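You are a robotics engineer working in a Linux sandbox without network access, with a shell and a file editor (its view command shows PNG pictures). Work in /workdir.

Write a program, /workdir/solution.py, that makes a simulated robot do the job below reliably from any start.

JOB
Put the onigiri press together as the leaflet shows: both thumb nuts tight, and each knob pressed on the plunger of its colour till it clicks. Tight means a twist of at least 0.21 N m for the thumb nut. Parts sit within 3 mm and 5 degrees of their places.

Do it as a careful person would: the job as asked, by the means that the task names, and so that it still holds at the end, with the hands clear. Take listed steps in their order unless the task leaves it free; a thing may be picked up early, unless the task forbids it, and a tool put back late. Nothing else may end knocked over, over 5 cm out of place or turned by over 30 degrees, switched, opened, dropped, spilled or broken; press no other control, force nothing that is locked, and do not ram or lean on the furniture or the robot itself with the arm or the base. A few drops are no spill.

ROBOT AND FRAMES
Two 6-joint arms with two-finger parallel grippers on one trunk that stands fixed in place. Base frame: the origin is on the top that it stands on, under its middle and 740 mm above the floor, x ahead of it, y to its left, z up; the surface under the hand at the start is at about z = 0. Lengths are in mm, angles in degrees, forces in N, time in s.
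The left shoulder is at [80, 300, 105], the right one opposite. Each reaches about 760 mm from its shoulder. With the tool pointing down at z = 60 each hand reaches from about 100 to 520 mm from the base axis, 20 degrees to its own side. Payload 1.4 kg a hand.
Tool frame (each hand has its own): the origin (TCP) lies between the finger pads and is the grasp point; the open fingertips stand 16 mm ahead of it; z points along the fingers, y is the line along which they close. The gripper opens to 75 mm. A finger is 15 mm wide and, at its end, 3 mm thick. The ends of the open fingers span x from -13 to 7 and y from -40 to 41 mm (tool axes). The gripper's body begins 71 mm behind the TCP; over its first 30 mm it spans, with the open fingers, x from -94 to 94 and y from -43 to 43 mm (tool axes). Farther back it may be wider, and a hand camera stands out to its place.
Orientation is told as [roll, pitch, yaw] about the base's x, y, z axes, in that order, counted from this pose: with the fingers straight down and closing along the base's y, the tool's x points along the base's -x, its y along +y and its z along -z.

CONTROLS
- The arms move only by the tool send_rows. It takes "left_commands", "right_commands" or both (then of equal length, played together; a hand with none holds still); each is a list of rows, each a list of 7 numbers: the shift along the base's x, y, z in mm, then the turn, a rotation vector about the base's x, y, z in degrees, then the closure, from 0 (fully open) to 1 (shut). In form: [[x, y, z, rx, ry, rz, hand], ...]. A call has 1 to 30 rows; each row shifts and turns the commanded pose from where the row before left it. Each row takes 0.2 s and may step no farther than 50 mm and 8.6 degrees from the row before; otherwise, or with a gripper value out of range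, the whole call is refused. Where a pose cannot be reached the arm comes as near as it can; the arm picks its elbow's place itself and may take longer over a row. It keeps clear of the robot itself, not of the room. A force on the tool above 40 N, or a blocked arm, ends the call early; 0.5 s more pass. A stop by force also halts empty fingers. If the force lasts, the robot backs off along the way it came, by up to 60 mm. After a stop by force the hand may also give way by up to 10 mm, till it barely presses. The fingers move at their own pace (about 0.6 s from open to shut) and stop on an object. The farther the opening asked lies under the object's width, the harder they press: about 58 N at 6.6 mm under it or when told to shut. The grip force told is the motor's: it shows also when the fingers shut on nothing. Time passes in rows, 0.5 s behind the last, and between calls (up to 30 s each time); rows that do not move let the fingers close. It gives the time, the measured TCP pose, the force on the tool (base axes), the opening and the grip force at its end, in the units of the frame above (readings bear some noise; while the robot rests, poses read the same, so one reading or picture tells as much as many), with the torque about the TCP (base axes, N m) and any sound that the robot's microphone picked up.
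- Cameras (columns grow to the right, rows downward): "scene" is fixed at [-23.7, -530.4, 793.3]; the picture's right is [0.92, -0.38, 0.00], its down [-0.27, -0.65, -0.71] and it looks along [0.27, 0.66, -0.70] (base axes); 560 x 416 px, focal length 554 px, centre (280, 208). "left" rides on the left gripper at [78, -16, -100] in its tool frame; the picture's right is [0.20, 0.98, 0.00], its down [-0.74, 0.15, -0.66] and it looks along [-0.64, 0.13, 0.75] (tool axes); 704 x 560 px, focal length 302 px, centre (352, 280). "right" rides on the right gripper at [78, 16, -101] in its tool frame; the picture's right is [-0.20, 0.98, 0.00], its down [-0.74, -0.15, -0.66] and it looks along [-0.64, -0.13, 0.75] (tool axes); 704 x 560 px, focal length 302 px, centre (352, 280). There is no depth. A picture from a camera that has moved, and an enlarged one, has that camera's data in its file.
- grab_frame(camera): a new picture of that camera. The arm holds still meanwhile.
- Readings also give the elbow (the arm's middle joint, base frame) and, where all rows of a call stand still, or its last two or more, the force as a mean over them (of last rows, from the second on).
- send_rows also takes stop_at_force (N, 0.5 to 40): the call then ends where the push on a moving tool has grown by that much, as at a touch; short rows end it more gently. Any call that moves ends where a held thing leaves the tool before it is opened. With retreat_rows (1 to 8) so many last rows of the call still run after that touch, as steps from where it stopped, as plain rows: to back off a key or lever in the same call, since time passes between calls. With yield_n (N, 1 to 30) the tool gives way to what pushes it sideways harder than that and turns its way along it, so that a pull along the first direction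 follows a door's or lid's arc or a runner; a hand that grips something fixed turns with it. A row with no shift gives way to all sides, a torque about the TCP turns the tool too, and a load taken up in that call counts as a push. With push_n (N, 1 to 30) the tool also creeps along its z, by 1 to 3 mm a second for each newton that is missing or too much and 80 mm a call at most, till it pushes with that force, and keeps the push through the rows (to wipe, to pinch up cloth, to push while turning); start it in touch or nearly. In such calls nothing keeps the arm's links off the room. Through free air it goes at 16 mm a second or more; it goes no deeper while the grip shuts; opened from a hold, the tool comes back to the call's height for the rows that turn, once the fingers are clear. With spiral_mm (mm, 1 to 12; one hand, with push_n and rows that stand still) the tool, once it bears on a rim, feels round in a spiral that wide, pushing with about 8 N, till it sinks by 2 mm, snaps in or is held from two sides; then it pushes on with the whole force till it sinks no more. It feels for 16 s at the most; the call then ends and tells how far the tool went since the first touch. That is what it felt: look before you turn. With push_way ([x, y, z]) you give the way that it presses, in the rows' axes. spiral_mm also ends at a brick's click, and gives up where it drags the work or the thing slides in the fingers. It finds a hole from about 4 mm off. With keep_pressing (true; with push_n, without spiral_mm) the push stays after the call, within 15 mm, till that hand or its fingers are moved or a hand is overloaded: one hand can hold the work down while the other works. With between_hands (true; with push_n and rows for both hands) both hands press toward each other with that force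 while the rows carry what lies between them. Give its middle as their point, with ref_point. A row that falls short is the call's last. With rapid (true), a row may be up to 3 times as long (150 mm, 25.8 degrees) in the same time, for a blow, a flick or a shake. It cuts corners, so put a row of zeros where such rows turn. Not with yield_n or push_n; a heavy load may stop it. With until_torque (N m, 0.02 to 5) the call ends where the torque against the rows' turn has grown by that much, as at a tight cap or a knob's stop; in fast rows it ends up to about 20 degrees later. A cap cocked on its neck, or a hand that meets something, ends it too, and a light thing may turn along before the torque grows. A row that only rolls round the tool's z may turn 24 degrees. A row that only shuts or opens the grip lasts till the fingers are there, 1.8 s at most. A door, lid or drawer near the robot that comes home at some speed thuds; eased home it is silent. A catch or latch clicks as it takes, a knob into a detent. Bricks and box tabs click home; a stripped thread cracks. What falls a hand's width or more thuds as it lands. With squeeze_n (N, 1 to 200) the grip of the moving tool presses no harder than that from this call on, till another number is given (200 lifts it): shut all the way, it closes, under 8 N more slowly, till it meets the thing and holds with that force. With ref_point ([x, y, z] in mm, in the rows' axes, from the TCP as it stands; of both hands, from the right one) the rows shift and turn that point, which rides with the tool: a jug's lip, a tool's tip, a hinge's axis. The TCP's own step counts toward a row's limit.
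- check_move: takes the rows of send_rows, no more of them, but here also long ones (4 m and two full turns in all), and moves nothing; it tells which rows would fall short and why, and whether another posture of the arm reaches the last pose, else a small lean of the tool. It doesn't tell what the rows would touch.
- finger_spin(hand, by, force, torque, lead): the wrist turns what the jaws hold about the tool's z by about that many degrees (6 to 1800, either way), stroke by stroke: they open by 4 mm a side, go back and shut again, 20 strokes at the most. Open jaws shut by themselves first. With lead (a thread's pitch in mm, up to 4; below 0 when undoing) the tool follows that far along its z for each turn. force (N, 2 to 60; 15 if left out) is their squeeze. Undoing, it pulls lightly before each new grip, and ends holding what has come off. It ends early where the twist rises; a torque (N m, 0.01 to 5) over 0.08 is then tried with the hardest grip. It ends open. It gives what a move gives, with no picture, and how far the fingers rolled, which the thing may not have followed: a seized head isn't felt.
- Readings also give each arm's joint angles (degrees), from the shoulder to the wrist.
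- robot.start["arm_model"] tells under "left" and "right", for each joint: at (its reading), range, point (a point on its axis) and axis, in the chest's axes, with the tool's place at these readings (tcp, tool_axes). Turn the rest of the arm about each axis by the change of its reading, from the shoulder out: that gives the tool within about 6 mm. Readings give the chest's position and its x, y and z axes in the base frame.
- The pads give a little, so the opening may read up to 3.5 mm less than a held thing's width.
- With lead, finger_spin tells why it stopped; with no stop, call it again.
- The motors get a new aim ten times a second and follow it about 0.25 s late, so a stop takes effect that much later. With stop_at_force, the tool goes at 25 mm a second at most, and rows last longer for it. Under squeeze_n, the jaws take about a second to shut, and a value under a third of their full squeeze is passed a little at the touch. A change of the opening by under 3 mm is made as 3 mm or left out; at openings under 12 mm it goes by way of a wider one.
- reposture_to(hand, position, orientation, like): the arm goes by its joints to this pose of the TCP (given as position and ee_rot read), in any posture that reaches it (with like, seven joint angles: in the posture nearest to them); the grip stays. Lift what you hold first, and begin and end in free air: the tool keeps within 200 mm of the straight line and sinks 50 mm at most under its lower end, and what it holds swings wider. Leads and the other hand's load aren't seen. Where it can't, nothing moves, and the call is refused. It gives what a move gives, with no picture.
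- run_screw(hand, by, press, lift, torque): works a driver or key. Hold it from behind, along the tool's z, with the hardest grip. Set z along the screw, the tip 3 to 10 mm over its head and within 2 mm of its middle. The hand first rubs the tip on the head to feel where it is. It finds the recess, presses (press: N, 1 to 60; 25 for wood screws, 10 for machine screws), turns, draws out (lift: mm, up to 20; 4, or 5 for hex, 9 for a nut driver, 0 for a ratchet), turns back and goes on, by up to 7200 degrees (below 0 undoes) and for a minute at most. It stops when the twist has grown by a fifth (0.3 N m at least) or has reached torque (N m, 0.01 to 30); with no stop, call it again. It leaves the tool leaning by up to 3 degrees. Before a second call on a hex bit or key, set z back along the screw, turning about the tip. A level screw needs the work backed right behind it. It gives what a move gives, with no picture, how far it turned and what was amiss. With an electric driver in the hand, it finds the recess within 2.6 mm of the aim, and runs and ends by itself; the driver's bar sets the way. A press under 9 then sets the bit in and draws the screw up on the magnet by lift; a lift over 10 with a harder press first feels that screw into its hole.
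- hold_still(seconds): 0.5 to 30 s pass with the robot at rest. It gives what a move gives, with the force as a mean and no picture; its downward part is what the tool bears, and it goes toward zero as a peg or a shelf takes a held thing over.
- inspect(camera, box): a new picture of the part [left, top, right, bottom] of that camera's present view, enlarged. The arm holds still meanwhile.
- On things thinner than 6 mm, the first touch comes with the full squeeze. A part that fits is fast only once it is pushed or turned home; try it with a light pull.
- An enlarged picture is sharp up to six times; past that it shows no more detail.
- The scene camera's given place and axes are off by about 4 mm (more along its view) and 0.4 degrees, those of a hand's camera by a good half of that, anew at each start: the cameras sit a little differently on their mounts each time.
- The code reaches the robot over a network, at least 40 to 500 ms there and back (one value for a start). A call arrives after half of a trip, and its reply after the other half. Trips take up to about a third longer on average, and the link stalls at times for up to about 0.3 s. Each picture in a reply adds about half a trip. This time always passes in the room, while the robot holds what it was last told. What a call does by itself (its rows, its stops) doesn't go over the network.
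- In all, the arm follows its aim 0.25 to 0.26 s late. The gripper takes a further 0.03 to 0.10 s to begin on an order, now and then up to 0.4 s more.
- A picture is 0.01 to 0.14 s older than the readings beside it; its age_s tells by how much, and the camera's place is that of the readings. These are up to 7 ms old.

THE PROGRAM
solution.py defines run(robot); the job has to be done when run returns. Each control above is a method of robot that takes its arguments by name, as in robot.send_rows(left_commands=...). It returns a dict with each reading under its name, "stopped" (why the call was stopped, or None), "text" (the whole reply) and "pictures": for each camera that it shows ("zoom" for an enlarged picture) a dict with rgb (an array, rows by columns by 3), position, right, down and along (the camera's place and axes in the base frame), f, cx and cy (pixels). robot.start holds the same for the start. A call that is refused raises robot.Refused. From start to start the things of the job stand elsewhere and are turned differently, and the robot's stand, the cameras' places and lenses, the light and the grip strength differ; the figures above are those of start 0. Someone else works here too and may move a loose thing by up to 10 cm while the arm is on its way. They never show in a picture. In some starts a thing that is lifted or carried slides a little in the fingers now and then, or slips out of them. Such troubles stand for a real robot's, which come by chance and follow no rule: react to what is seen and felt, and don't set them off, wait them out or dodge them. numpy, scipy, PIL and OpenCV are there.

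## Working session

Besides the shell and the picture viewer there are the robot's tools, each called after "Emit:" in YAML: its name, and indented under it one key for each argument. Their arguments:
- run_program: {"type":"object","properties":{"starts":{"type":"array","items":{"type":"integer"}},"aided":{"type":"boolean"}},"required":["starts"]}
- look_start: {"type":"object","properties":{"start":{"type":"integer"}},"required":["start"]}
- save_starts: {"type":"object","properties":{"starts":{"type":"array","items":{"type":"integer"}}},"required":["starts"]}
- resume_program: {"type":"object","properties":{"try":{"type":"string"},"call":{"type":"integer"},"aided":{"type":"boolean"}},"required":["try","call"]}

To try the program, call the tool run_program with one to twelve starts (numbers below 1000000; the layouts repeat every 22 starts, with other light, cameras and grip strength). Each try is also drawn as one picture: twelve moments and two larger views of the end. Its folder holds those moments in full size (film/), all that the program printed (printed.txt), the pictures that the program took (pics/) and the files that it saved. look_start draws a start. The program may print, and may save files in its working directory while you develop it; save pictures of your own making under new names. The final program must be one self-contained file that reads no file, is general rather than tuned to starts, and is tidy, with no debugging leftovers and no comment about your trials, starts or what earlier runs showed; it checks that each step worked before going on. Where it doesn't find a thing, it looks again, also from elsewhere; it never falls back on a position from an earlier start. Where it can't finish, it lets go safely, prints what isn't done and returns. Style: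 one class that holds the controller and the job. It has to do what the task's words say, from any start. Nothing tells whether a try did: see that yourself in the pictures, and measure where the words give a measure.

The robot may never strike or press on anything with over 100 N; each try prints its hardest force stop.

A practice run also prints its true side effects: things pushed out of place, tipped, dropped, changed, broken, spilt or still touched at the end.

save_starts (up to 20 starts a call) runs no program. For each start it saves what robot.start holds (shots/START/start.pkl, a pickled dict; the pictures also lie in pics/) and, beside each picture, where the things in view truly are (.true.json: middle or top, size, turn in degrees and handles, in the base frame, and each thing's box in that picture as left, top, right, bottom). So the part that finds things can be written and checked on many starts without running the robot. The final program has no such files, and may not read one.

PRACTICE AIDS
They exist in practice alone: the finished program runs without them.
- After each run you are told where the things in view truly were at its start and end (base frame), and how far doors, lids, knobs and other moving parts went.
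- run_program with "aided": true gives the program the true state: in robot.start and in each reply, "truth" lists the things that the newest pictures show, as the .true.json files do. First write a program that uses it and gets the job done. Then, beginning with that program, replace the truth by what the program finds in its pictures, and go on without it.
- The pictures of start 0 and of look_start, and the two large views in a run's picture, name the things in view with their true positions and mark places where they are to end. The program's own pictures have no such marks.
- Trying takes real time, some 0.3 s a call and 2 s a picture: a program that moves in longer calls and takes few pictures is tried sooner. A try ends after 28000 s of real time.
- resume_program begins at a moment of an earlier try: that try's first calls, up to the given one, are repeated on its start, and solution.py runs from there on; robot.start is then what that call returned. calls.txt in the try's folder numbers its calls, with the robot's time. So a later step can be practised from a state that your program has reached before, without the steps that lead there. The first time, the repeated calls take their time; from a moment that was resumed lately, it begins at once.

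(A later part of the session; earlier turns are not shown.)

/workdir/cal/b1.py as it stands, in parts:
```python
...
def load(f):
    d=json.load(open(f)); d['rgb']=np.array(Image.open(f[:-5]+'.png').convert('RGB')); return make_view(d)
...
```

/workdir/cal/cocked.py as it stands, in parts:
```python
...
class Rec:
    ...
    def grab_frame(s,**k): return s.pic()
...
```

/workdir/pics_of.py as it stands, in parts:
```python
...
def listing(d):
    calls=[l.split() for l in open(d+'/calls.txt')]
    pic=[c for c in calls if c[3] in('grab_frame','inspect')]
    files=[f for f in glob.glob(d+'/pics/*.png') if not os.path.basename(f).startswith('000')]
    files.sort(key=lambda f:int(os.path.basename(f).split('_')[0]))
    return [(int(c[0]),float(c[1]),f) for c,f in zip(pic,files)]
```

```bash
cd /workdir; md5sum solution.py final_v2.py; ls -d runs/07[1-9]* | tr '\n' ' '; echo; ls runs/071_start431 | tr '\n' ' '; echo
for d in runs/071_*; do echo "$d: $(tr '\n' '|' < $d/printed.txt | sed 's/The //g; s/ thumb nut bears a twist of//g; s/ knob has//g' | cut -c1-260)"; done
grep -n -i -E "open\(|pickle|import |truth|DEV|said|start [0-9]|trial|debug|TODO" solution.py | cut -c1-150
```

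```text
2a9d94bcd325c9b9ee9183a0924e763f  solution.py
2a9d94bcd325c9b9ee9183a0924e763f  final_v2.py
runs/071_start424 runs/071_start425 runs/071_start426 runs/071_start427 runs/071_start428 runs/071_start429 runs/071_start430 runs/071_start431 runs/071_start432 runs/071_start433 runs/071_start434 runs/071_start435 
calls.txt film film.png pics printed.txt solution.py 
runs/071_start424: first 0.52 N m.|second 0.58 N m.|pink clicked.|yellow clicked.|green clicked.|press is put together.|
runs/071_start425: first 0.52 N m.|second 0.52 N m.|pink clicked.|yellow clicked.|green clicked.|press is put together.|
runs/071_start426: first 0.51 N m.|second 0.52 N m.|pink clicked.|yellow clicked.|green clicked.|press is put together.|
runs/071_start427: first 0.82 N m.|second 0.58 N m.|pink clicked.|yellow clicked.|green clicked.|press is put together.|
runs/071_start428: first 0.56 N m.|second 0.58 N m.|pink clicked.|yellow clicked.|green clicked.|press is put together.|
runs/071_start429: first 0.53 N m.|second 0.52 N m.|pink clicked.|yellow clicked.|green clicked.|press is put together.|
runs/071_start430: first 0.55 N m.|second 0.55 N m.|pink clicked.|yellow clicked.|green clicked.|press is put together.|
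runs/071_start431: Trying again, as the arm was stopped: stopped in row 6 (left hand): the held thing left the tool; the commanded pose is now the measured one.|first 0.51 N m.|second 0.59 N m.|pink clicked.|yellow clicked.|green clicked.|press is put together.|
runs/071_start432: first 0.51 N m.|second 0.55 N m.|pink clicked.|yellow clicked.|green clicked.|press is put together.|
runs/071_start433: first 0.63 N m.|second 0.55 N m.|pink clicked.|yellow clicked.|green clicked.|press is put together.|
runs/071_start434: first 0.51 N m.|second 0.52 N m.|pink clicked.|yellow clicked.|green clicked.|press is put together.|
runs/071_start435: first 0.54 N m.|second 0.54 N m.|pink clicked.|yellow clicked.|green clicked.|press is put together.|
12:import re
13:from collections import Counter
14:from itertools import product
15:from types import SimpleNamespace as Record
17:import cv2
18:import numpy as np
19:from scipy.ndimage import gaussian_filter
20:from scipy.spatial import KDTree
21:from scipy.spatial.transform import Rotation
733:    deviation = np.tile(errors[OFFSETS], (len(joints), 1))
734:    deviation[:, 1:4] += np.transpose(torques) * errors[SAG]
735:    return deviation
```

```bash
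cd /workdir; cat > /tmp/chk.py <<'E'
import numpy as np
# true end poses from the reply of batch 071: base, plate, heart ring/plunger, triangle ring/plunger, round ring/plunger, bar, 3 knobs, 2 nuts
D={424:[(356,344,-97),(357,344,-97),(365,407,-97),(365,407,-96),(356,348,23),(362,344,-97),(348,282),(348,281),(357,344,-97),(365,407),(358,345),(348,281),(370,459),(343,229)],
425:[(367,207,-91),(367,208,-91),(368,271,-91),(369,270,-91),(371,207,-91),(365,202,149),(365,145),(366,145),(367,206,-91),(369,270),(367,206),(366,145),(369,323),(365,91)],
426:[(357,134,-91),(358,134,-91),(359,197,-90),(358,196,-90),(356,137,29),(357,129,149),(358,71),(358,70),(357,133,-91),(358,196),(359,133),(358,70),(358,250),(356,18)],
427:[(350,170,-90),(350,170,-91),(351,233,-92),(351,233,-95),(348,174,29),(349,167,150),(350,107),(350,106),(350,170,-90),(351,233),(351,170),(350,106),(350,286),(349,54)],
428:[(350,170,-90),(350,170,-91),(351,232,-91),(349,232,-90),(354,169,-91),(349,166,150),(349,106),(350,106),(351,169,-90),(350,232),(351,169),(350,106),(350,286),(350,54)],
429:[(360,513,-89),(360,513,-89),(359,576,-89),(360,576,-89),(358,510,152),(364,514,-88),(362,450),(363,451),(360,514,-89),(360,576),(360,514),(363,451),(357,629),(363,397)],
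430:[(356,397,-95),(356,397,-94),(361,460,-95),(361,460,-94),(360,397,-95),(359,396,-95),(351,334),(351,335),(355,397,-95),(361,460),(355,396),(351,335),(366,513),(347,282)],
431:[(358,347,-87),(357,347,-87),(354,411,-86),(355,412,-86),(355,343,153),(355,343,152),(361,284),(361,284),(358,348,-87),(355,412),(357,347),(361,284),(352,463),(364,232)],
432:[(336,186,-85),(336,185,-85),(331,249,-85),(330,249,-85),(333,189,35),(340,187,-85),(342,122),(342,123),(336,186,-85),(330,249),(336,187),(342,123),(326,302),(346,70)],
433:[(338,345,-88),(338,346,-88),(337,409,-88),(336,408,-87),(341,346,-88),(334,343,152),(340,283),(340,283),(337,345,-88),(337,408),(336,346),(340,283),(334,461),(341,229)],
434:[(350,170,-90),(350,170,-90),(350,233,-90),(350,233,-90),(348,166,150),(355,170,-90),(349,107),(349,107),(350,170,-90),(350,233),(351,170),(349,107),(350,286),(349,54)],
435:[(356,252,-92),(356,252,-93),(358,315,-93),(357,314,-94),(353,256,28),(353,249,147),(353,189),(353,188),(356,252,-92),(358,314),(355,253),(353,188),(360,368),(351,136)]}
N='plate hring hplunger tring tplunger rring rplunger bar pink yellow green nut1 nut2'.split()
X=[0,-63,-63,0,0,63,63,0,-63,0,63,-116,116]
def R(a): a=np.radians(a); return np.array([[np.cos(a),-np.sin(a)],[np.sin(a),np.cos(a)]])
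for k,v in D.items():
    b=v[0]; ds=[];an=[]
    for n,x,p in zip(N,X,v[1:]):
        c=np.array(p[:2],float)
        if n[0]=='t': c+=R(p[2])@[0,-4.3]
        if n[0]=='h': c+=R(p[2])@[0,.8]
        ds.append((np.linalg.norm(c-b[:2]-R(b[2])@[x,0]),n))
        if len(p)>2: per=120 if n[0]=='t' else 360; an.append((abs((p[2]-b[2]+per/2)%per-per/2),n))
    print(k,'worst shift %.1f mm %s'%max(ds),'| worst turn %.0f deg %s'%max(an))
E
python3 /tmp/chk.py; grep -n "def plunger" -A22 s/b_models.py | head -50; grep -n "def lobes" -A12 s/b_models.py
```

```text
424 worst shift 2.2 mm yellow | worst turn 1 deg hplunger
425 worst shift 1.7 mm hplunger | worst turn 0 deg tring
426 worst shift 2.6 mm tplunger | worst turn 1 deg hring
427 worst shift 1.8 mm hring | worst turn 5 deg hplunger
428 worst shift 2.1 mm hring | worst turn 1 deg tring
429 worst shift 2.1 mm rplunger | worst turn 1 deg tring
430 worst shift 1.4 mm tplunger | worst turn 1 deg plate
431 worst shift 2.4 mm hplunger | worst turn 1 deg tplunger
432 worst shift 1.3 mm rring | worst turn 0 deg tring
433 worst shift 2.7 mm tplunger | worst turn 1 deg hplunger
434 worst shift 1.0 mm nut2 | worst turn 0 deg tring
435 worst shift 1.4 mm yellow | worst turn 2 deg hplunger
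129:def plunger_model(shape):
130-    mesh = joined(prism(outline(shape, 0), 0, 6.1, COLOURS[shape]),
131-                  lathe([(6.05, 6.1), (6.05, 82.4), (2.7, STEM_TOP)], COLOURS[shape]))
132-    return mesh, shape_blocks(shape, 0, 0, 6.1) + [block(0, 0, 0, STEM_TOP, 6)]
133-
134-
135-def bar_model():
136-    mesh = joined(prism(rectangle(132, 16), 0, BAR_TOP, 'wood'),
137-                  *[hole(7.2, x, BAR_TOP) for x in (-PITCH, 0, PITCH)],
138-                  *[hole(4.6, x, BAR_TOP) for x in (-POST, POST)])
139-    return mesh, [block(0, 0, 0, BAR_TOP, half=(132, 16))]
140-
141-
142-def nut_model():
143-    mesh = joined(lathe([(9, 0), (9, 6)], 'grey', count=16),
144-                  prism(circle(15.5, 8), 6, NUT_TOP, 'grey'), hole(4.25, 0, NUT_TOP))
145-    return mesh, [block(0, 0, 0, 6, 9), block(0, 0, 6, NUT_TOP, 15.5)]
146-
147-
148-def knob_model(shape):
149-    profile = (12, 0.5), (12, 13.8), (15.7, 18.3), (15.7, 25.4), (12, KNOB_TOP)
150-    mesh = lathe(profile, COLOURS[shape], count=32)
151-    return mesh, [block(0, 0, 0, 18, 12), block(0, 0, 18, KNOB_TOP, 15.5)]
27:def lobes(shape):
28-    """The circles (x, y, radius) at the corners of a plunger's foot."""
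29-    if shape == 'round':
30-        return [(0, 0, 21.0)]
31-    if shape == 'triangle':
32-        return [(*polar(16.04, angle), 8.54) for angle in (-30, 90, 210)]
33-    return [(0, -15.74, 4.8), (10.3, 7.93, 12.13), (-10.3, 7.93, 12.13)]
34-
35-
36-def outline(shape, margin):
37-    """The outline of a plunger's foot, widened by the margin."""
38-    corners = [((x, y), radius + margin) for x, y, radius in lobes(shape)]
39-    if shape == 'round':
```

View /workdir/runs/071_start431/film.png

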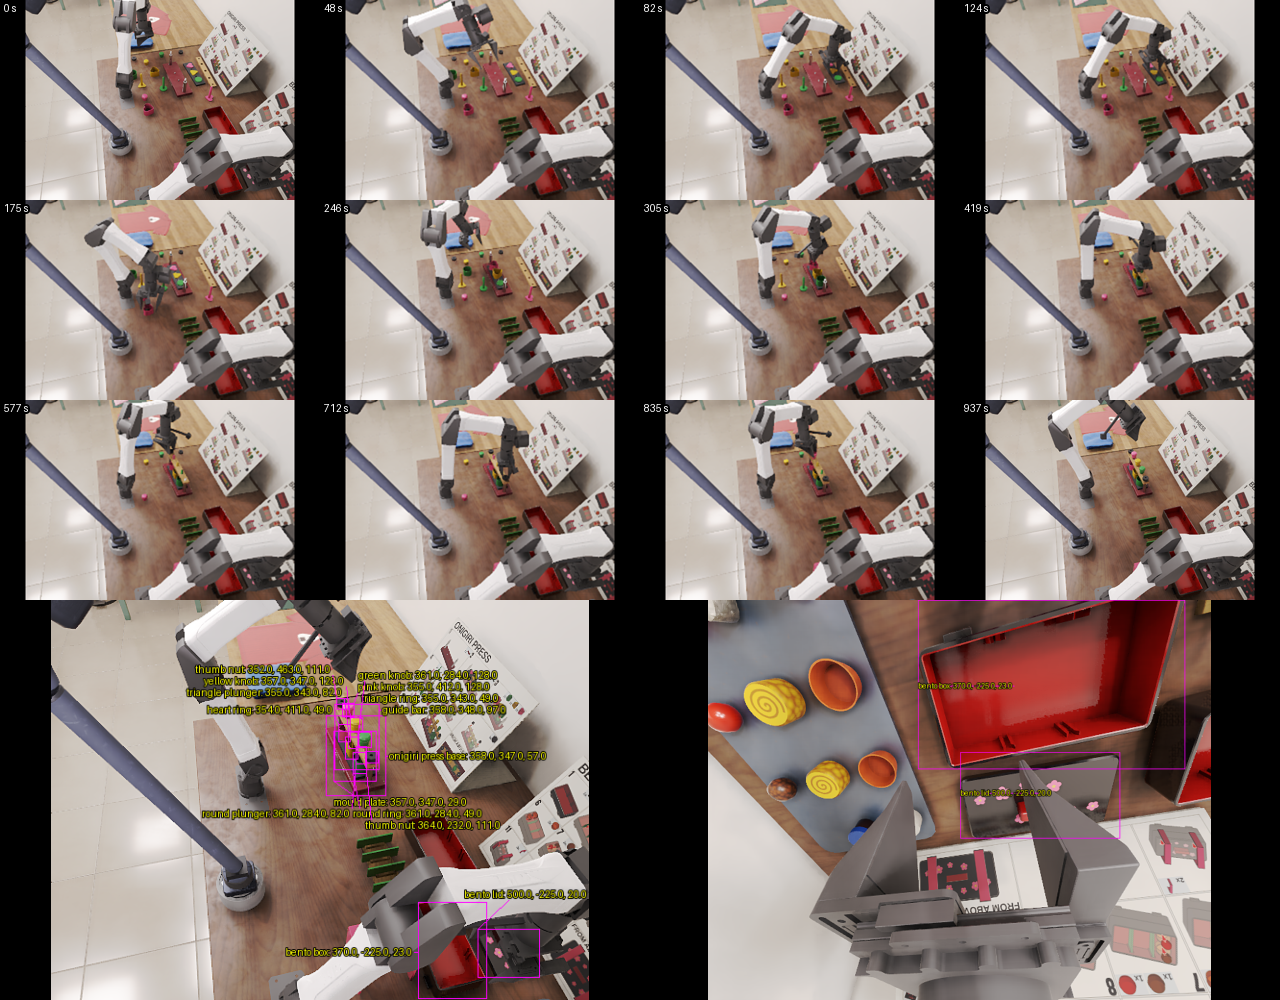

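```bash
cd /workdir; cat pics_of.py; cat x/peek.py; head -3 runs/071_start427/calls.txt; tail -2 runs/071_start427/calls.txt; ls runs/071_start427/pics | wc -l; ls runs/071_start427/pics | head -4
python3 - <<'E'
import pics_of
L=pics_of.listing('runs/071_start427')
print(len(L), L[0] if not isinstance(L,dict) else list(L.items())[0])
E
```

```text
import glob,os
def listing(d):
    calls=[l.split() for l in open(d+'/calls.txt')]
    pic=[c for c in calls if c[3] in('grab_frame','inspect')]
    files=[f for f in glob.glob(d+'/pics/*.png') if not os.path.basename(f).startswith('000')]
    files.sort(key=lambda f:int(os.path.basename(f).split('_')[0]))
    return [(int(c[0]),float(c[1]),f) for c,f in zip(pic,files)]
def run(robot):
    print({k: v for k, v in robot.start.items() if k.startswith('left')})
    robot.grab_frame(camera='scene'); robot.grab_frame(camera='left')
    r = robot.hold_still(seconds=1)
    print({k: v for k, v in r.items() if k.startswith('left')})
    print(robot.check_move(left_commands=[[0,0,0,0,0,0,0]])['text'][:400])
1 1.5 s send_rows
2 1.8 s grab_frame
3 5.5 s check_move
612 903.1 s check_move
613 906.0 s send_rows
306
000_left.json
000_left.png
000_right.json
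000_right.png
150 (2, 1.8, 'runs/071_start427/pics/002_left.png')
```

```bash
cd /workdir; python3 - <<'E'
import pics_of,json,numpy as np
L=pics_of.listing('runs/071_start427')
for c,t,f in L:
    if 240<t<420 or t>740:
        j=json.load(open(f[:-4]+'.json'))
        print(c,int(t),f.split('/')[-1][:-4],np.round(j['position']).astype(int).tolist(),end=' ; ')
E
```

```text
175 247 205_zoom [146, 134, 171] ; 177 251 208_left [255, 178, 272] ; 179 253 210_left [257, 177, 236] ; 185 258 216_zoom [255, 178, 218] ; 189 266 221_zoom [255, 177, 243] ; 191 269 223_left [339, 21, 186] ; 193 271 225_zoom [340, 21, 180] ; 197 278 229_zoom [360, 0, 144] ; 199 281 232_left [242, 151, 240] ; 201 283 234_left [242, 151, 206] ; 206 288 239_zoom [242, 153, 188] ; 210 295 243_zoom [242, 151, 211] ; 212 301 246_left [542, 131, 247] ; 214 303 248_zoom [556, 129, 163] ; 220 309 254_zoom [557, 126, 148] ; 228 317 263_left [556, 123, 155] ; 230 321 265_left [372, 122, 283] ; 232 326 267_left [156, 129, 404] ; 234 330 269_left [368, 123, 286] ; 236 333 271_left [325, -61, 342] ; 238 336 274_left [369, 122, 283] ; 242 340 278_left [370, 124, 265] ; 246 347 282_zoom [371, 122, 248] ; 248 352 284_left [441, 324, 210] ; 250 354 286_zoom [448, 325, 136] ; 259 364 296_zoom [453, 327, 133] ; 261 368 298_left [255, 307, 244] ; 263 370 300_left [256, 307, 244] ; 269 375 307_zoom [255, 307, 225] ; 273 380 311_zoom [253, 308, 241] ; 275 387 313_zoom [398, 219, 259] ; 278 390 316_zoom [399, 219, 230] ; 283 400 322_zoom [406, 224, 229] ; 288 410 327_zoom [405, 224, 229] ; 485 741 535_zoom [260, 36, 244] ; 487 747 537_left [418, 241, 209] ; 489 749 539_zoom [417, 241, 147] ; 496 757 546_zoom [417, 250, 132] ; 498 763 549_left [256, 240, 261] ; 500 765 551_left [253, 242, 261] ; 505 770 556_zoom [254, 243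, 243] ; 516 785 567_zoom [252, 241, 256] ; 521 791 572_left [165, 249, 208] ; 524 794 575_zoom [165, 250, 148] ; 529 800 581_zoom [165, 258, 135] ; 532 806 584_left [260, 203, 262] ; 534 808 586_left [260, 203, 262] ; 540 813 592_zoom [259, 203, 244] ; 546 819 598_zoom [260, 204, 243] ; 552 824 604_zoom [259, 204, 243] ; 558 830 610_zoom [259, 204, 244] ; 563 835 615_zoom [259, 204, 243] ; 574 849 627_zoom [259, 204, 257] ; 576 854 629_left [235, 341, 198] ; 578 855 631_zoom [234, 341, 137] ; 583 863 636_zoom [243, 342, 125] ; 585 867 638_left [253, 145, 253] ; 587 869 640_left [252, 145, 252] ; 593 875 646_zoom [250, 145, 232] ; 604 892 658_zoom [250, 144, 247] ; 606 895 660_left [257, 306, 312] ; 608 898 662_left [165, 198, 307] ; 610 901 664_left [270, 148, 431] ; 
```

```bash
cd /workdir; cat > solution.py <<'E'
def run(robot):
    robot.grab_frame(camera='scene')
E
```

```text
(no output)
```

Emit:
resume_program:
  try: "071_start427"
  call: 500

```text
start 427: the program ran to its end; ended at 766 s after 1 calls; force stops 0; side effects: press heart knob is still touched; picture: runs/072_start427/film.png
truly, at the start (base frame, mm): onigiri press base middle [350.0, 170.0, 57.0], turned -90.0 degrees; mould plate middle [474.0, 230.0, 9.0], turned 90.0 degrees; heart ring middle [232.0, 127.0, 18.0], turned -118.0 degrees; heart plunger middle [255.0, -14.0, 45.0], turned 172.0 degrees; triangle ring middle [370.0, -75.0, 18.0], turned -19.0 degrees; triangle plunger middle [194.0, 50.0, 45.0], turned 98.0 degrees; round ring middle [182.0, 249.0, 18.0], turned -72.0 degrees; round plunger middle [454.0, -69.0, 45.0], turned -78.0 degrees; guide bar middle [540.0, 170.0, 6.0], turned -91.0 degrees; pink knob middle [401.0, 346.0, 15.0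], turned 42.0 degrees; yellow knob middle [190.0, 352.0, 15.0], turned -21.0 degrees; green knob middle [341.0, 384.0, 15.0], turned -35.0 degrees; thumb nut middle [263.0, 244.0, 9.0], turned -122.0 degrees; thumb nut middle [526.0, 392.0, 9.0], turned 99.0 degrees; green divider middle [320.0, -275.0, 25.0], turned -90.0 degrees; green divider middle [320.0, -235.0, 25.0], turned -90.0 degrees
truly, at the end (base frame, mm): onigiri press base middle [350.0, 170.0, 57.0], turned -90.0 degrees; mould plate middle [350.0, 170.0, 29.0], turned -91.0 degrees; heart ring middle [351.0, 233.0, 49.0], turned -92.0 degrees; heart plunger middle [351.0, 233.0, 82.0], turned -96.0 degrees; triangle ring middle [348.0, 174.0, 49.0], turned 29.0 degrees; triangle plunger middle [349.0, 167.0, 82.0], turned 150.0 degrees; round ring middle [349.0, 107.0, 49.0], turned -9.0 degrees; round plunger middle [350.0, 107.0, 82.0], turned -64.0 degrees; guide bar middle [350.0, 170.0, 97.0], turned -90.0 degrees; pink knob middle [350.0, 233.0, 164.0], turned -61.0 degrees; yellow knob middle [190.0, 352.0, 15.0], turned -21.0 degrees; green knob middle [341.0, 384.0, 15.0], turned -35.0 degrees; thumb nut middle [349.0, 54.0, 111.0], turned -68.0 degrees; thumb nut middle [350.0, 286.0, 111.0], turned 23.0 degrees; pink band middle [240.0, -390.0, 50.0], turned -90.0 degrees; bento box middle [370.0, -425.0, 23.0], turned -90.0 degrees
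```

Emit:
resume_program:
  try: "071_start427"
  call: 516

```text
start 427: the program ran to its end; ended at 786 s after 1 calls; force stops 0; side effects: none; picture: runs/073_start427/film.png
truly, at the start (base frame, mm): onigiri press base middle [350.0, 170.0, 57.0], turned -90.0 degrees; mould plate middle [474.0, 230.0, 9.0], turned 90.0 degrees; heart ring middle [232.0, 127.0, 18.0], turned -118.0 degrees; heart plunger middle [255.0, -14.0, 45.0], turned 172.0 degrees; triangle ring middle [370.0, -75.0, 18.0], turned -19.0 degrees; triangle plunger middle [194.0, 50.0, 45.0], turned 98.0 degrees; round ring middle [182.0, 249.0, 18.0], turned -72.0 degrees; round plunger middle [454.0, -69.0, 45.0], turned -78.0 degrees; guide bar middle [540.0, 170.0, 6.0], turned -91.0 degrees; pink knob middle [401.0, 346.0, 15.0], turned 42.0 degrees; yellow knob middle [190.0, 352.0, 15.0], turned -21.0 degrees; green knob middle [341.0, 384.0, 15.0], turned -35.0 degrees; thumb nut middle [263.0, 244.0, 9.0], turned -122.0 degrees; thumb nut middle [526.0, 392.0, 9.0], turned 99.0 degrees; green divider middle [320.0, -275.0, 25.0], turned -90.0 degrees; green divider middle [320.0, -235.0, 25.0], turned -90.0 degrees
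truly, at the end (base frame, mm): onigiri press base middle [350.0, 170.0, 57.0], turned -90.0 degrees; mould plate middle [350.0, 170.0, 29.0], turned -91.0 degrees; heart ring middle [351.0, 233.0, 49.0], turned -92.0 degrees; heart plunger middle [351.0, 233.0, 82.0], turned -95.0 degrees; triangle ring middle [348.0, 174.0, 49.0], turned 29.0 degrees; triangle plunger middle [349.0, 167.0, 82.0], turned 150.0 degrees; round ring middle [349.0, 107.0, 49.0], turned -9.0 degrees; round plunger middle [350.0, 107.0, 82.0], turned -64.0 degrees; guide bar middle [350.0, 170.0, 97.0], turned -90.0 degrees; pink knob middle [351.0, 233.0, 128.0], turned -61.0 degrees; yellow knob middle [190.0, 352.0, 15.0], turned -21.0 degrees; green knob middle [341.0, 384.0, 15.0], turned -35.0 degrees; thumb nut middle [349.0, 54.0, 111.0], turned -68.0 degrees; thumb nut middle [350.0, 286.0, 111.0], turned 23.0 degrees; pink band middle [240.0, -390.0, 50.0], turned -90.0 degrees; bento box middle [370.0, -425.0, 23.0], turned -90.0 degrees
```

Emit:
resume_program:
  try: "071_start427"
  call: 185

```text
start 427: the program ran to its end; ended at 260 s after 1 calls; force stops 0; side effects: press triangle plunger is still touched; picture: runs/074_start427/film.png
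truly, at the start (base frame, mm): onigiri press base middle [350.0, 170.0, 57.0], turned -90.0 degrees; mould plate middle [474.0, 230.0, 9.0], turned 90.0 degrees; heart ring middle [232.0, 127.0, 18.0], turned -118.0 degrees; heart plunger middle [255.0, -14.0, 45.0], turned 172.0 degrees; triangle ring middle [370.0, -75.0, 18.0], turned -19.0 degrees; triangle plunger middle [194.0, 50.0, 45.0], turned 98.0 degrees; round ring middle [182.0, 249.0, 18.0], turned -72.0 degrees; round plunger middle [454.0, -69.0, 45.0], turned -78.0 degrees; guide bar middle [540.0, 170.0, 6.0], turned -91.0 degrees; pink knob middle [401.0, 346.0, 15.0], turned 42.0 degrees; yellow knob middle [190.0, 352.0, 15.0], turned -21.0 degrees; green knob middle [341.0, 384.0, 15.0], turned -35.0 degrees; thumb nut middle [263.0, 244.0, 9.0], turned -122.0 degrees; thumb nut middle [526.0, 392.0, 9.0], turned 99.0 degrees; green divider middle [320.0, -275.0, 25.0], turned -90.0 degrees; green divider middle [320.0, -235.0, 25.0], turned -90.0 degrees
truly, at the end (base frame, mm): onigiri press base middle [350.0, 170.0, 57.0], turned -90.0 degrees; mould plate middle [350.0, 170.0, 29.0], turned -90.0 degrees; heart ring middle [351.0, 233.0, 49.0], turned -90.0 degrees; heart plunger middle [352.0, 233.0, 82.0], turned -90.0 degrees; triangle ring middle [349.0, 173.0, 49.0], turned 30.0 degrees; triangle plunger middle [348.0, 166.0, 114.0], turned 150.0 degrees; round ring middle [350.0, 107.0, 49.0], turned -8.0 degrees; guide bar middle [540.0, 170.0, 6.0], turned -91.0 degrees; pink knob middle [401.0, 346.0, 15.0], turned 42.0 degrees; yellow knob middle [190.0, 352.0, 15.0], turned -21.0 degrees; green knob middle [341.0, 384.0, 15.0], turned -35.0 degrees; thumb nut middle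 [263.0, 244.0, 9.0], turned -122.0 degrees; thumb nut middle [526.0, 392.0, 9.0], turned 99.0 degrees; pink band middle [240.0, -390.0, 50.0], turned -90.0 degrees; bento box middle [370.0, -425.0, 23.0], turned -90.0 degrees; green divider middle [320.0, -275.0, 25.0], turned -90.0 degrees
```

Emit:
resume_program:
  try: "071_start427"
  call: 189

```text
start 427: the program ran to its end; ended at 267 s after 1 calls; force stops 0; side effects: none; picture: runs/075_start427/film.png
truly, at the start (base frame, mm): onigiri press base middle [350.0, 170.0, 57.0], turned -90.0 degrees; mould plate middle [474.0, 230.0, 9.0], turned 90.0 degrees; heart ring middle [232.0, 127.0, 18.0], turned -118.0 degrees; heart plunger middle [255.0, -14.0, 45.0], turned 172.0 degrees; triangle ring middle [370.0, -75.0, 18.0], turned -19.0 degrees; triangle plunger middle [194.0, 50.0, 45.0], turned 98.0 degrees; round ring middle [182.0, 249.0, 18.0], turned -72.0 degrees; round plunger middle [454.0, -69.0, 45.0], turned -78.0 degrees; guide bar middle [540.0, 170.0, 6.0], turned -91.0 degrees; pink knob middle [401.0, 346.0, 15.0], turned 42.0 degrees; yellow knob middle [190.0, 352.0, 15.0], turned -21.0 degrees; green knob middle [341.0, 384.0, 15.0], turned -35.0 degrees; thumb nut middle [263.0, 244.0, 9.0], turned -122.0 degrees; thumb nut middle [526.0, 392.0, 9.0], turned 99.0 degrees; green divider middle [320.0, -275.0, 25.0], turned -90.0 degrees; green divider middle [320.0, -235.0, 25.0], turned -90.0 degrees
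truly, at the end (base frame, mm): onigiri press base middle [350.0, 170.0, 57.0], turned -90.0 degrees; mould plate middle [350.0, 170.0, 29.0], turned -90.0 degrees; heart ring middle [351.0, 233.0, 49.0], turned -90.0 degrees; heart plunger middle [352.0, 233.0, 82.0], turned -90.0 degrees; triangle ring middle [349.0, 173.0, 49.0], turned 30.0 degrees; triangle plunger middle [349.0, 166.0, 82.0], turned 150.0 degrees; round ring middle [350.0, 107.0, 49.0], turned -8.0 degrees; round plunger middle [454.0, -69.0, 45.0], turned -78.0 degrees; guide bar middle [540.0, 170.0, 6.0], turned -91.0 degrees; pink knob middle [401.0, 346.0, 15.0], turned 42.0 degrees; yellow knob middle [190.0, 352.0, 15.0], turned -21.0 degrees; green knob middle [341.0, 384.0, 15.0], turned -35.0 degrees; thumb nut middle [263.0, 244.0, 9.0], turned -122.0 degrees; thumb nut middle [526.0, 392.0, 9.0], turned 99.0 degrees; pink band middle [240.0, -390.0, 50.0], turned -90.0 degrees; bento box middle [370.0, -425.0, 23.0], turned -90.0 degrees
```

```bash
cd /workdir; cp final_v2.py solution.py; md5sum solution.py; sed -n 150,192p runs/071_start427/calls.txt | tr '\n' ';'
```

```text
2a9d94bcd325c9b9ee9183a0924e763f  solution.py
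150 215.0 s send_rows;151 216.0 s send_rows;152 217.0 s send_rows;153 218.0 s send_rows;154 218.9 s send_rows;155 219.2 s inspect;156 220.6 s send_rows;157 221.7 s send_rows;158 222.7 s send_rows;159 223.7 s send_rows;160 224.7 s send_rows;161 224.9 s inspect;162 228.1 s send_rows;163 229.3 s send_rows;164 231.7 s send_rows;165 232.0 s inspect;166 236.8 s send_rows;167 237.1 s grab_frame;168 238.6 s send_rows;169 238.9 s inspect;170 242.3 s send_rows;171 243.3 s send_rows;172 244.3 s send_rows;173 245.7 s send_rows;174 247.3 s send_rows;175 247.5 s inspect;176 250.8 s send_rows;177 251.1 s grab_frame;178 252.9 s send_rows;179 253.2 s grab_frame;180 254.7 s send_rows;181 255.7 s send_rows;182 256.7 s send_rows;183 257.7 s send_rows;184 258.6 s send_rows;185 258.9 s inspect;186 261.9 s send_rows;187 263.3 s send_rows;188 265.7 s send_rows;189 266.0 s inspect;190 269.1 s send_rows;191 269.4 s grab_frame;192 270.8 s send_rows;
```

```bash
cd /workdir; printf "def run(robot):\n    robot.grab_frame(camera='scene')\n" > solution.py; sed -n 240,248p runs/071_start427/calls.txt | tr '\n' ';'; python3 - <<'E'
import pics_of,json,numpy as np
L=pics_of.listing('runs/071_start427')
print([(c,int(t),np.round(json.load(open(f[:-4]+'.json'))['position']).astype(int).tolist()) for c,t,f in L if 420<=t<=740][::2])
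E
```

```text
240 339.3 s send_rows;241 340.3 s send_rows;242 340.6 s grab_frame;243 344.1 s send_rows;244 345.5 s send_rows;245 347.1 s send_rows;246 347.4 s inspect;247 351.8 s send_rows;248 352.0 s grab_frame;[(293, 420, [404, 224, 228]), (303, 440, [406, 225, 227]), (313, 462, [404, 222, 226]), (323, 482, [404, 225, 224]), (333, 503, [403, 223, 223]), (348, 527, [372, 209, 248]), (355, 540, [263, 359, 125]), (362, 547, [260, 353, 118]), (366, 554, [246, 80, 234]), (373, 562, [247, 78, 236]), (378, 568, [276, 4, 228]), (389, 586, [285, -8, 223]), (402, 607, [286, -9, 223]), (414, 627, [286, -8, 222]), (426, 647, [286, -10, 222]), (438, 666, [285, -10, 221]), (450, 687, [285, -10, 219]), (462, 707, [285, -9, 218]), (474, 727, [286, -10, 217])]
```

Emit:
resume_program:
  try: "071_start427"
  call: 246

```text
start 427: the program ran to its end; ended at 348 s after 1 calls; force stops 0; side effects: none; picture: runs/076_start427/film.png
truly, at the start (base frame, mm): onigiri press base middle [350.0, 170.0, 57.0], turned -90.0 degrees; mould plate middle [474.0, 230.0, 9.0], turned 90.0 degrees; heart ring middle [232.0, 127.0, 18.0], turned -118.0 degrees; heart plunger middle [255.0, -14.0, 45.0], turned 172.0 degrees; triangle ring middle [370.0, -75.0, 18.0], turned -19.0 degrees; triangle plunger middle [194.0, 50.0, 45.0], turned 98.0 degrees; round ring middle [182.0, 249.0, 18.0], turned -72.0 degrees; round plunger middle [454.0, -69.0, 45.0], turned -78.0 degrees; guide bar middle [540.0, 170.0, 6.0], turned -91.0 degrees; pink knob middle [401.0, 346.0, 15.0], turned 42.0 degrees; yellow knob middle [190.0, 352.0, 15.0], turned -21.0 degrees; green knob middle [341.0, 384.0, 15.0], turned -35.0 degrees; thumb nut middle [263.0, 244.0, 9.0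], turned -122.0 degrees; thumb nut middle [526.0, 392.0, 9.0], turned 99.0 degrees; green divider middle [320.0, -275.0, 25.0], turned -90.0 degrees; green divider middle [320.0, -235.0, 25.0], turned -90.0 degrees
truly, at the end (base frame, mm): onigiri press base middle [350.0, 170.0, 57.0], turned -90.0 degrees; mould plate middle [350.0, 170.0, 29.0], turned -90.0 degrees; heart ring middle [351.0, 233.0, 49.0], turned -90.0 degrees; heart plunger middle [351.0, 233.0, 82.0], turned -90.0 degrees; triangle ring middle [349.0, 173.0, 49.0], turned 30.0 degrees; triangle plunger middle [349.0, 166.0, 82.0], turned 150.0 degrees; round ring middle [350.0, 107.0, 49.0], turned -8.0 degrees; round plunger middle [351.0, 106.0, 82.0], turned -64.0 degrees; guide bar middle [350.0, 171.0, 97.0], turned -90.0 degrees; pink knob middle [401.0, 346.0, 15.0], turned 42.0 degrees; yellow knob middle [190.0, 352.0, 15.0], turned -21.0 degrees; green knob middle [341.0, 384.0, 15.0], turned -35.0 degrees; thumb nut middle [263.0, 244.0, 9.0], turned -122.0 degrees; thumb nut middle [526.0, 392.0, 9.0], turned 99.0 degrees; pink band middle [240.0, -390.0, 50.0], turned -90.0 degrees; bento box middle [370.0, -425.0, 23.0], turned -90.0 degrees
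```

```bash
cd /workdir; cp final_v2.py solution.py; md5sum solution.py
```

```text
2a9d94bcd325c9b9ee9183a0924e763f  solution.py
```

```bash
cd /workdir; printf "def run(robot):\n    robot.grab_frame(camera='scene')\n" > solution.py; sed -n 326,350p runs/071_start427/calls.txt | sed 's/ s send_rows//' | tr '\n' ';'
```

```text
326 489.5;327 493.0;328 493.2 s inspect;329 494.9;330 498.1;331 499.9;332 503.3;333 503.6 s inspect;334 505.2;335 508.4;336 510.2;337 513.6;338 513.9 s inspect;339 515.7;340 517.1;341 518.6;342 520.2;343 521.8;344 523.4;345 524.6;346 526.0;347 527.6;348 527.9 s inspect;349 529.7;350 530.0 s check_move;
```

Emit:
resume_program:
  try: "071_start427"
  call: 333

```text
start 427: the program ran to its end; ended at 480 s after 1 calls; force stops 0; side effects: none; picture: runs/077_start427/film.png
truly, at the start (base frame, mm): onigiri press base middle [350.0, 170.0, 57.0], turned -90.0 degrees; mould plate middle [474.0, 230.0, 9.0], turned 90.0 degrees; heart ring middle [232.0, 127.0, 18.0], turned -118.0 degrees; heart plunger middle [255.0, -14.0, 45.0], turned 172.0 degrees; triangle ring middle [370.0, -75.0, 18.0], turned -19.0 degrees; triangle plunger middle [194.0, 50.0, 45.0], turned 98.0 degrees; round ring middle [182.0, 249.0, 18.0], turned -72.0 degrees; round plunger middle [454.0, -69.0, 45.0], turned -78.0 degrees; guide bar middle [540.0, 170.0, 6.0], turned -91.0 degrees; pink knob middle [401.0, 346.0, 15.0], turned 42.0 degrees; yellow knob middle [190.0, 352.0, 15.0], turned -21.0 degrees; green knob middle [341.0, 384.0, 15.0], turned -35.0 degrees; thumb nut middle [263.0, 244.0, 9.0], turned -122.0 degrees; thumb nut middle [526.0, 392.0, 9.0], turned 99.0 degrees; green divider middle [320.0, -275.0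, 25.0], turned -90.0 degrees; green divider middle [320.0, -235.0, 25.0], turned -90.0 degrees
truly, at the end (base frame, mm): onigiri press base middle [350.0, 170.0, 57.0], turned -90.0 degrees; mould plate middle [350.0, 170.0, 29.0], turned -90.0 degrees; heart ring middle [351.0, 233.0, 49.0], turned -90.0 degrees; heart plunger middle [351.0, 233.0, 82.0], turned -90.0 degrees; triangle ring middle [349.0, 173.0, 49.0], turned 30.0 degrees; triangle plunger middle [349.0, 166.0, 82.0], turned 150.0 degrees; round ring middle [350.0, 107.0, 49.0], turned -8.0 degrees; round plunger middle [351.0, 106.0, 82.0], turned -64.0 degrees; guide bar middle [350.0, 171.0, 97.0], turned -90.0 degrees; pink knob middle [401.0, 346.0, 15.0], turned 42.0 degrees; yellow knob middle [190.0, 352.0, 15.0], turned -21.0 degrees; green knob middle [341.0, 384.0, 15.0], turned -35.0 degrees; thumb nut middle [263.0, 244.0, 9.0], turned -122.0 degrees; thumb nut middle [526.0, 392.0, 9.0], turned 99.0 degrees; pink band middle [240.0, -390.0, 50.0], turned -90.0 degrees; bento box middle [370.0, -425.0, 23.0], turned -90.0 degrees
```

Emit:
resume_program:
  try: "071_start427"
  call: 348

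```text
start 427: the program ran to its end; ended at 504 s after 1 calls; force stops 0; side effects: none; picture: runs/078_start427/film.png
truly, at the start (base frame, mm): onigiri press base middle [350.0, 170.0, 57.0], turned -90.0 degrees; mould plate middle [474.0, 230.0, 9.0], turned 90.0 degrees; heart ring middle [232.0, 127.0, 18.0], turned -118.0 degrees; heart plunger middle [255.0, -14.0, 45.0], turned 172.0 degrees; triangle ring middle [370.0, -75.0, 18.0], turned -19.0 degrees; triangle plunger middle [194.0, 50.0, 45.0], turned 98.0 degrees; round ring middle [182.0, 249.0, 18.0], turned -72.0 degrees; round plunger middle [454.0, -69.0, 45.0], turned -78.0 degrees; guide bar middle [540.0, 170.0, 6.0], turned -91.0 degrees; pink knob middle [401.0, 346.0, 15.0], turned 42.0 degrees; yellow knob middle [190.0, 352.0, 15.0], turned -21.0 degrees; green knob middle [341.0, 384.0, 15.0], turned -35.0 degrees; thumb nut middle [263.0, 244.0, 9.0], turned -122.0 degrees; thumb nut middle [526.0, 392.0, 9.0], turned 99.0 degrees; green divider middle [320.0, -275.0, 25.0], turned -90.0 degrees; green divider middle [320.0, -235.0, 25.0], turned -90.0 degrees
truly, at the end (base frame, mm): onigiri press base middle [350.0, 170.0, 57.0], turned -90.0 degrees; mould plate middle [350.0, 170.0, 29.0], turned -90.0 degrees; heart ring middle [351.0, 233.0, 49.0], turned -90.0 degrees; heart plunger middle [351.0, 233.0, 82.0], turned -90.0 degrees; triangle ring middle [349.0, 173.0, 49.0], turned 30.0 degrees; triangle plunger middle [349.0, 166.0, 82.0], turned 150.0 degrees; round ring middle [350.0, 107.0, 49.0], turned -8.0 degrees; round plunger middle [351.0, 106.0, 82.0], turned -64.0 degrees; guide bar middle [350.0, 171.0, 97.0], turned -90.0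 degrees; pink knob middle [401.0, 346.0, 15.0], turned 42.0 degrees; yellow knob middle [190.0, 352.0, 15.0], turned -21.0 degrees; green knob middle [341.0, 384.0, 15.0], turned -35.0 degrees; thumb nut middle [263.0, 244.0, 9.0], turned -122.0 degrees; thumb nut middle [526.0, 392.0, 9.0], turned 99.0 degrees; pink band middle [240.0, -390.0, 50.0], turned -90.0 degrees; bento box middle [370.0, -425.0, 23.0], turned -90.0 degrees
```

```bash
cd /workdir; cp final_v2.py solution.py; md5sum solution.py
```

```text
2a9d94bcd325c9b9ee9183a0924e763f  solution.py
```

```bash
cd /workdir; printf "def run(robot):\n    robot.grab_frame(camera='scene')\n" > solution.py; sed -n 470,500p runs/071_start427/calls.txt | sed 's/ s send_rows//' | tr '\n' ';'
```

```text
470 719.9;471 722.5;472 723.9;473 726.7;474 727.0 s inspect;475 728.3;476 729.7;477 731.1;478 732.7;479 734.3;480 735.9;481 737.5;482 738.6;483 740.0;484 741.6;485 741.9 s inspect;486 746.8;487 747.1 s grab_frame;488 748.7;489 749.0 s inspect;490 751.4;491 752.4;492 753.4;493 754.3;494 756.2;495 757.6;496 757.9 s inspect;497 763.3;498 763.6 s grab_frame;499 765.2;500 765.5 s grab_frame;
```

Emit:
resume_program:
  try: "071_start427"
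  call: 474

```text
start 427: the program ran to its end; ended at 698 s after 1 calls; force stops 0; side effects: none; picture: runs/079_start427/film.png
truly, at the start (base frame, mm): onigiri press base middle [350.0, 170.0, 57.0], turned -90.0 degrees; mould plate middle [474.0, 230.0, 9.0], turned 90.0 degrees; heart ring middle [232.0, 127.0, 18.0], turned -118.0 degrees; heart plunger middle [255.0, -14.0, 45.0], turned 172.0 degrees; triangle ring middle [370.0, -75.0, 18.0], turned -19.0 degrees; triangle plunger middle [194.0, 50.0, 45.0], turned 98.0 degrees; round ring middle [182.0, 249.0, 18.0], turned -72.0 degrees; round plunger middle [454.0, -69.0, 45.0], turned -78.0 degrees; guide bar middle [540.0, 170.0, 6.0], turned -91.0 degrees; pink knob middle [401.0, 346.0, 15.0], turned 42.0 degrees; yellow knob middle [190.0, 352.0, 15.0], turned -21.0 degrees; green knob middle [341.0, 384.0, 15.0], turned -35.0 degrees; thumb nut middle [263.0, 244.0, 9.0], turned -122.0 degrees; thumb nut middle [526.0, 392.0, 9.0], turned 99.0 degrees; green divider middle [320.0, -275.0, 25.0], turned -90.0 degrees; green divider middle [320.0, -235.0, 25.0], turned -90.0 degrees
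truly, at the end (base frame, mm): onigiri press base middle [350.0, 170.0, 57.0], turned -90.0 degrees; mould plate middle [350.0, 170.0, 29.0], turned -90.0 degrees; heart ring middle [351.0, 233.0, 49.0], turned -90.0 degrees; heart plunger middle [351.0, 233.0, 82.0], turned -90.0 degrees; triangle ring middle [349.0, 173.0, 49.0], turned 30.0 degrees; triangle plunger middle [349.0, 166.0, 82.0], turned 150.0 degrees; round ring middle [350.0, 107.0, 49.0], turned -8.0 degrees; round plunger middle [351.0, 106.0, 82.0], turned -64.0 degrees; guide bar middle [350.0, 171.0, 97.0], turned -90.0 degrees; pink knob middle [401.0, 346.0, 15.0], turned 42.0 degrees; yellow knob middle [190.0, 352.0, 15.0], turned -21.0 degrees; green knob middle [341.0, 384.0, 15.0], turned -35.0 degrees; thumb nut middle [263.0, 244.0, 9.0], turned -122.0 degrees; thumb nut middle [526.0, 392.0, 9.0], turned 99.0 degrees; pink band middle [240.0, -390.0, 50.0], turned -90.0 degrees; bento box middle [370.0, -425.0, 23.0], turned -90.0 degrees
```

Emit:
resume_program:
  try: "071_start427"
  call: 485

```text
start 427: the program ran to its end; ended at 714 s after 1 calls; force stops 0; side effects: none; picture: runs/080_start427/film.png
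truly, at the start (base frame, mm): onigiri press base middle [350.0, 170.0, 57.0], turned -90.0 degrees; mould plate middle [474.0, 230.0, 9.0], turned 90.0 degrees; heart ring middle [232.0, 127.0, 18.0], turned -118.0 degrees; heart plunger middle [255.0, -14.0, 45.0], turned 172.0 degrees; triangle ring middle [370.0, -75.0, 18.0], turned -19.0 degrees; triangle plunger middle [194.0, 50.0, 45.0], turned 98.0 degrees; round ring middle [182.0, 249.0, 18.0], turned -72.0 degrees; round plunger middle [454.0, -69.0, 45.0], turned -78.0 degrees; guide bar middle [540.0, 170.0, 6.0], turned -91.0 degrees; pink knob middle [401.0, 346.0, 15.0], turned 42.0 degrees; yellow knob middle [190.0, 352.0, 15.0], turned -21.0 degrees; green knob middle [341.0, 384.0, 15.0], turned -35.0 degrees; thumb nut middle [263.0, 244.0, 9.0], turned -122.0 degrees; thumb nut middle [526.0, 392.0, 9.0], turned 99.0 degrees; green divider middle [320.0, -275.0, 25.0], turned -90.0 degrees; green divider middle [320.0, -235.0, 25.0], turned -90.0 degrees
truly, at the end (base frame, mm): onigiri press base middle [350.0, 170.0, 57.0], turned -90.0 degrees; mould plate middle [350.0, 170.0, 29.0], turned -90.0 degrees; heart ring middle [351.0, 233.0, 49.0], turned -90.0 degrees; heart plunger middle [351.0, 233.0, 82.0], turned -90.0 degrees; triangle ring middle [349.0, 173.0, 49.0], turned 30.0 degrees; triangle plunger middle [349.0, 166.0, 82.0], turned 150.0 degrees; round ring middle [350.0, 107.0, 49.0], turned -8.0 degrees; round plunger middle [351.0, 106.0, 82.0], turned -64.0 degrees; guide bar middle [350.0, 171.0, 97.0], turned -90.0 degrees; pink knob middle [401.0, 346.0, 15.0], turned 42.0 degrees; yellow knob middle [190.0, 352.0, 15.0], turned -21.0 degrees; green knob middle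 [341.0, 384.0, 15.0], turned -35.0 degrees; thumb nut middle [263.0, 244.0, 9.0], turned -122.0 degrees; thumb nut middle [526.0, 392.0, 9.0], turned 99.0 degrees; pink band middle [240.0, -390.0, 50.0], turned -90.0 degrees; bento box middle [370.0, -425.0, 23.0], turned -90.0 degrees
```

```bash
cd /workdir; cp final_v2.py solution.py; md5sum solution.py
```

```text
2a9d94bcd325c9b9ee9183a0924e763f  solution.py
```

View /workdir/runs/080_start427/film.png

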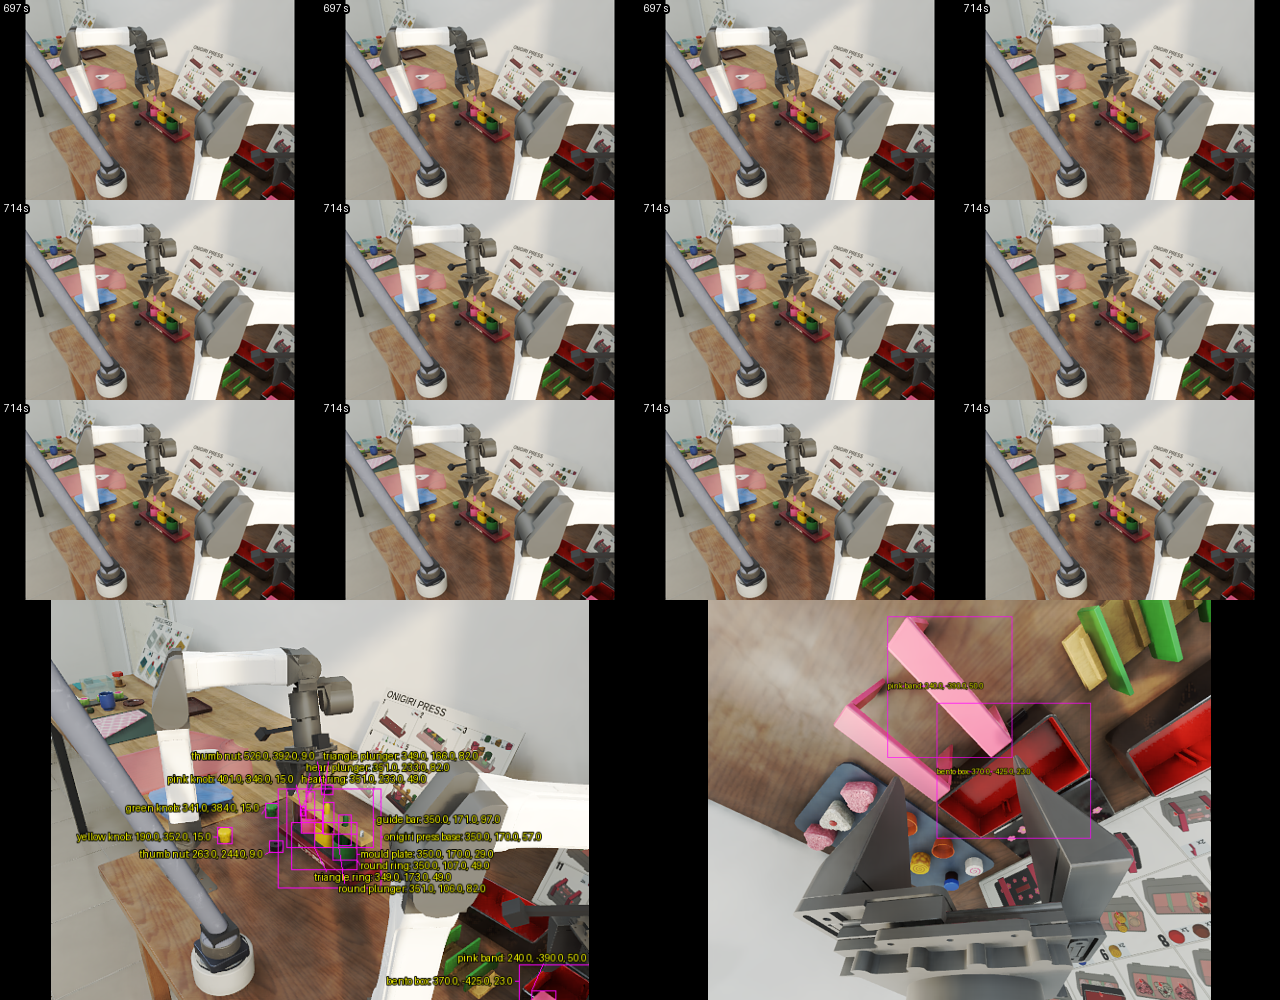

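```bash
cd /workdir; python3 - <<'E'
import pics_of,cv2,numpy as np
L={c:f for c,t,f in pics_of.listing('runs/071_start427')}
cs=[246,263,269,273,275,278,288,333,348,364,366,373,378,474,485,498]
ims=[]
for c in cs:
    c=min(L,key=lambda k:abs(k-c)); im=cv2.resize(cv2.imread(L[c]),(440,350),interpolation=cv2.INTER_AREA); cv2.putText(im,str(c),(5,22),0,.8,(255,255,255),2); ims.append(im)
cv2.imwrite('v/n427.png',np.vstack([np.hstack(ims[i:i+4]) for i in range(0,16,4)]))
E
```

```text
(no output)
```

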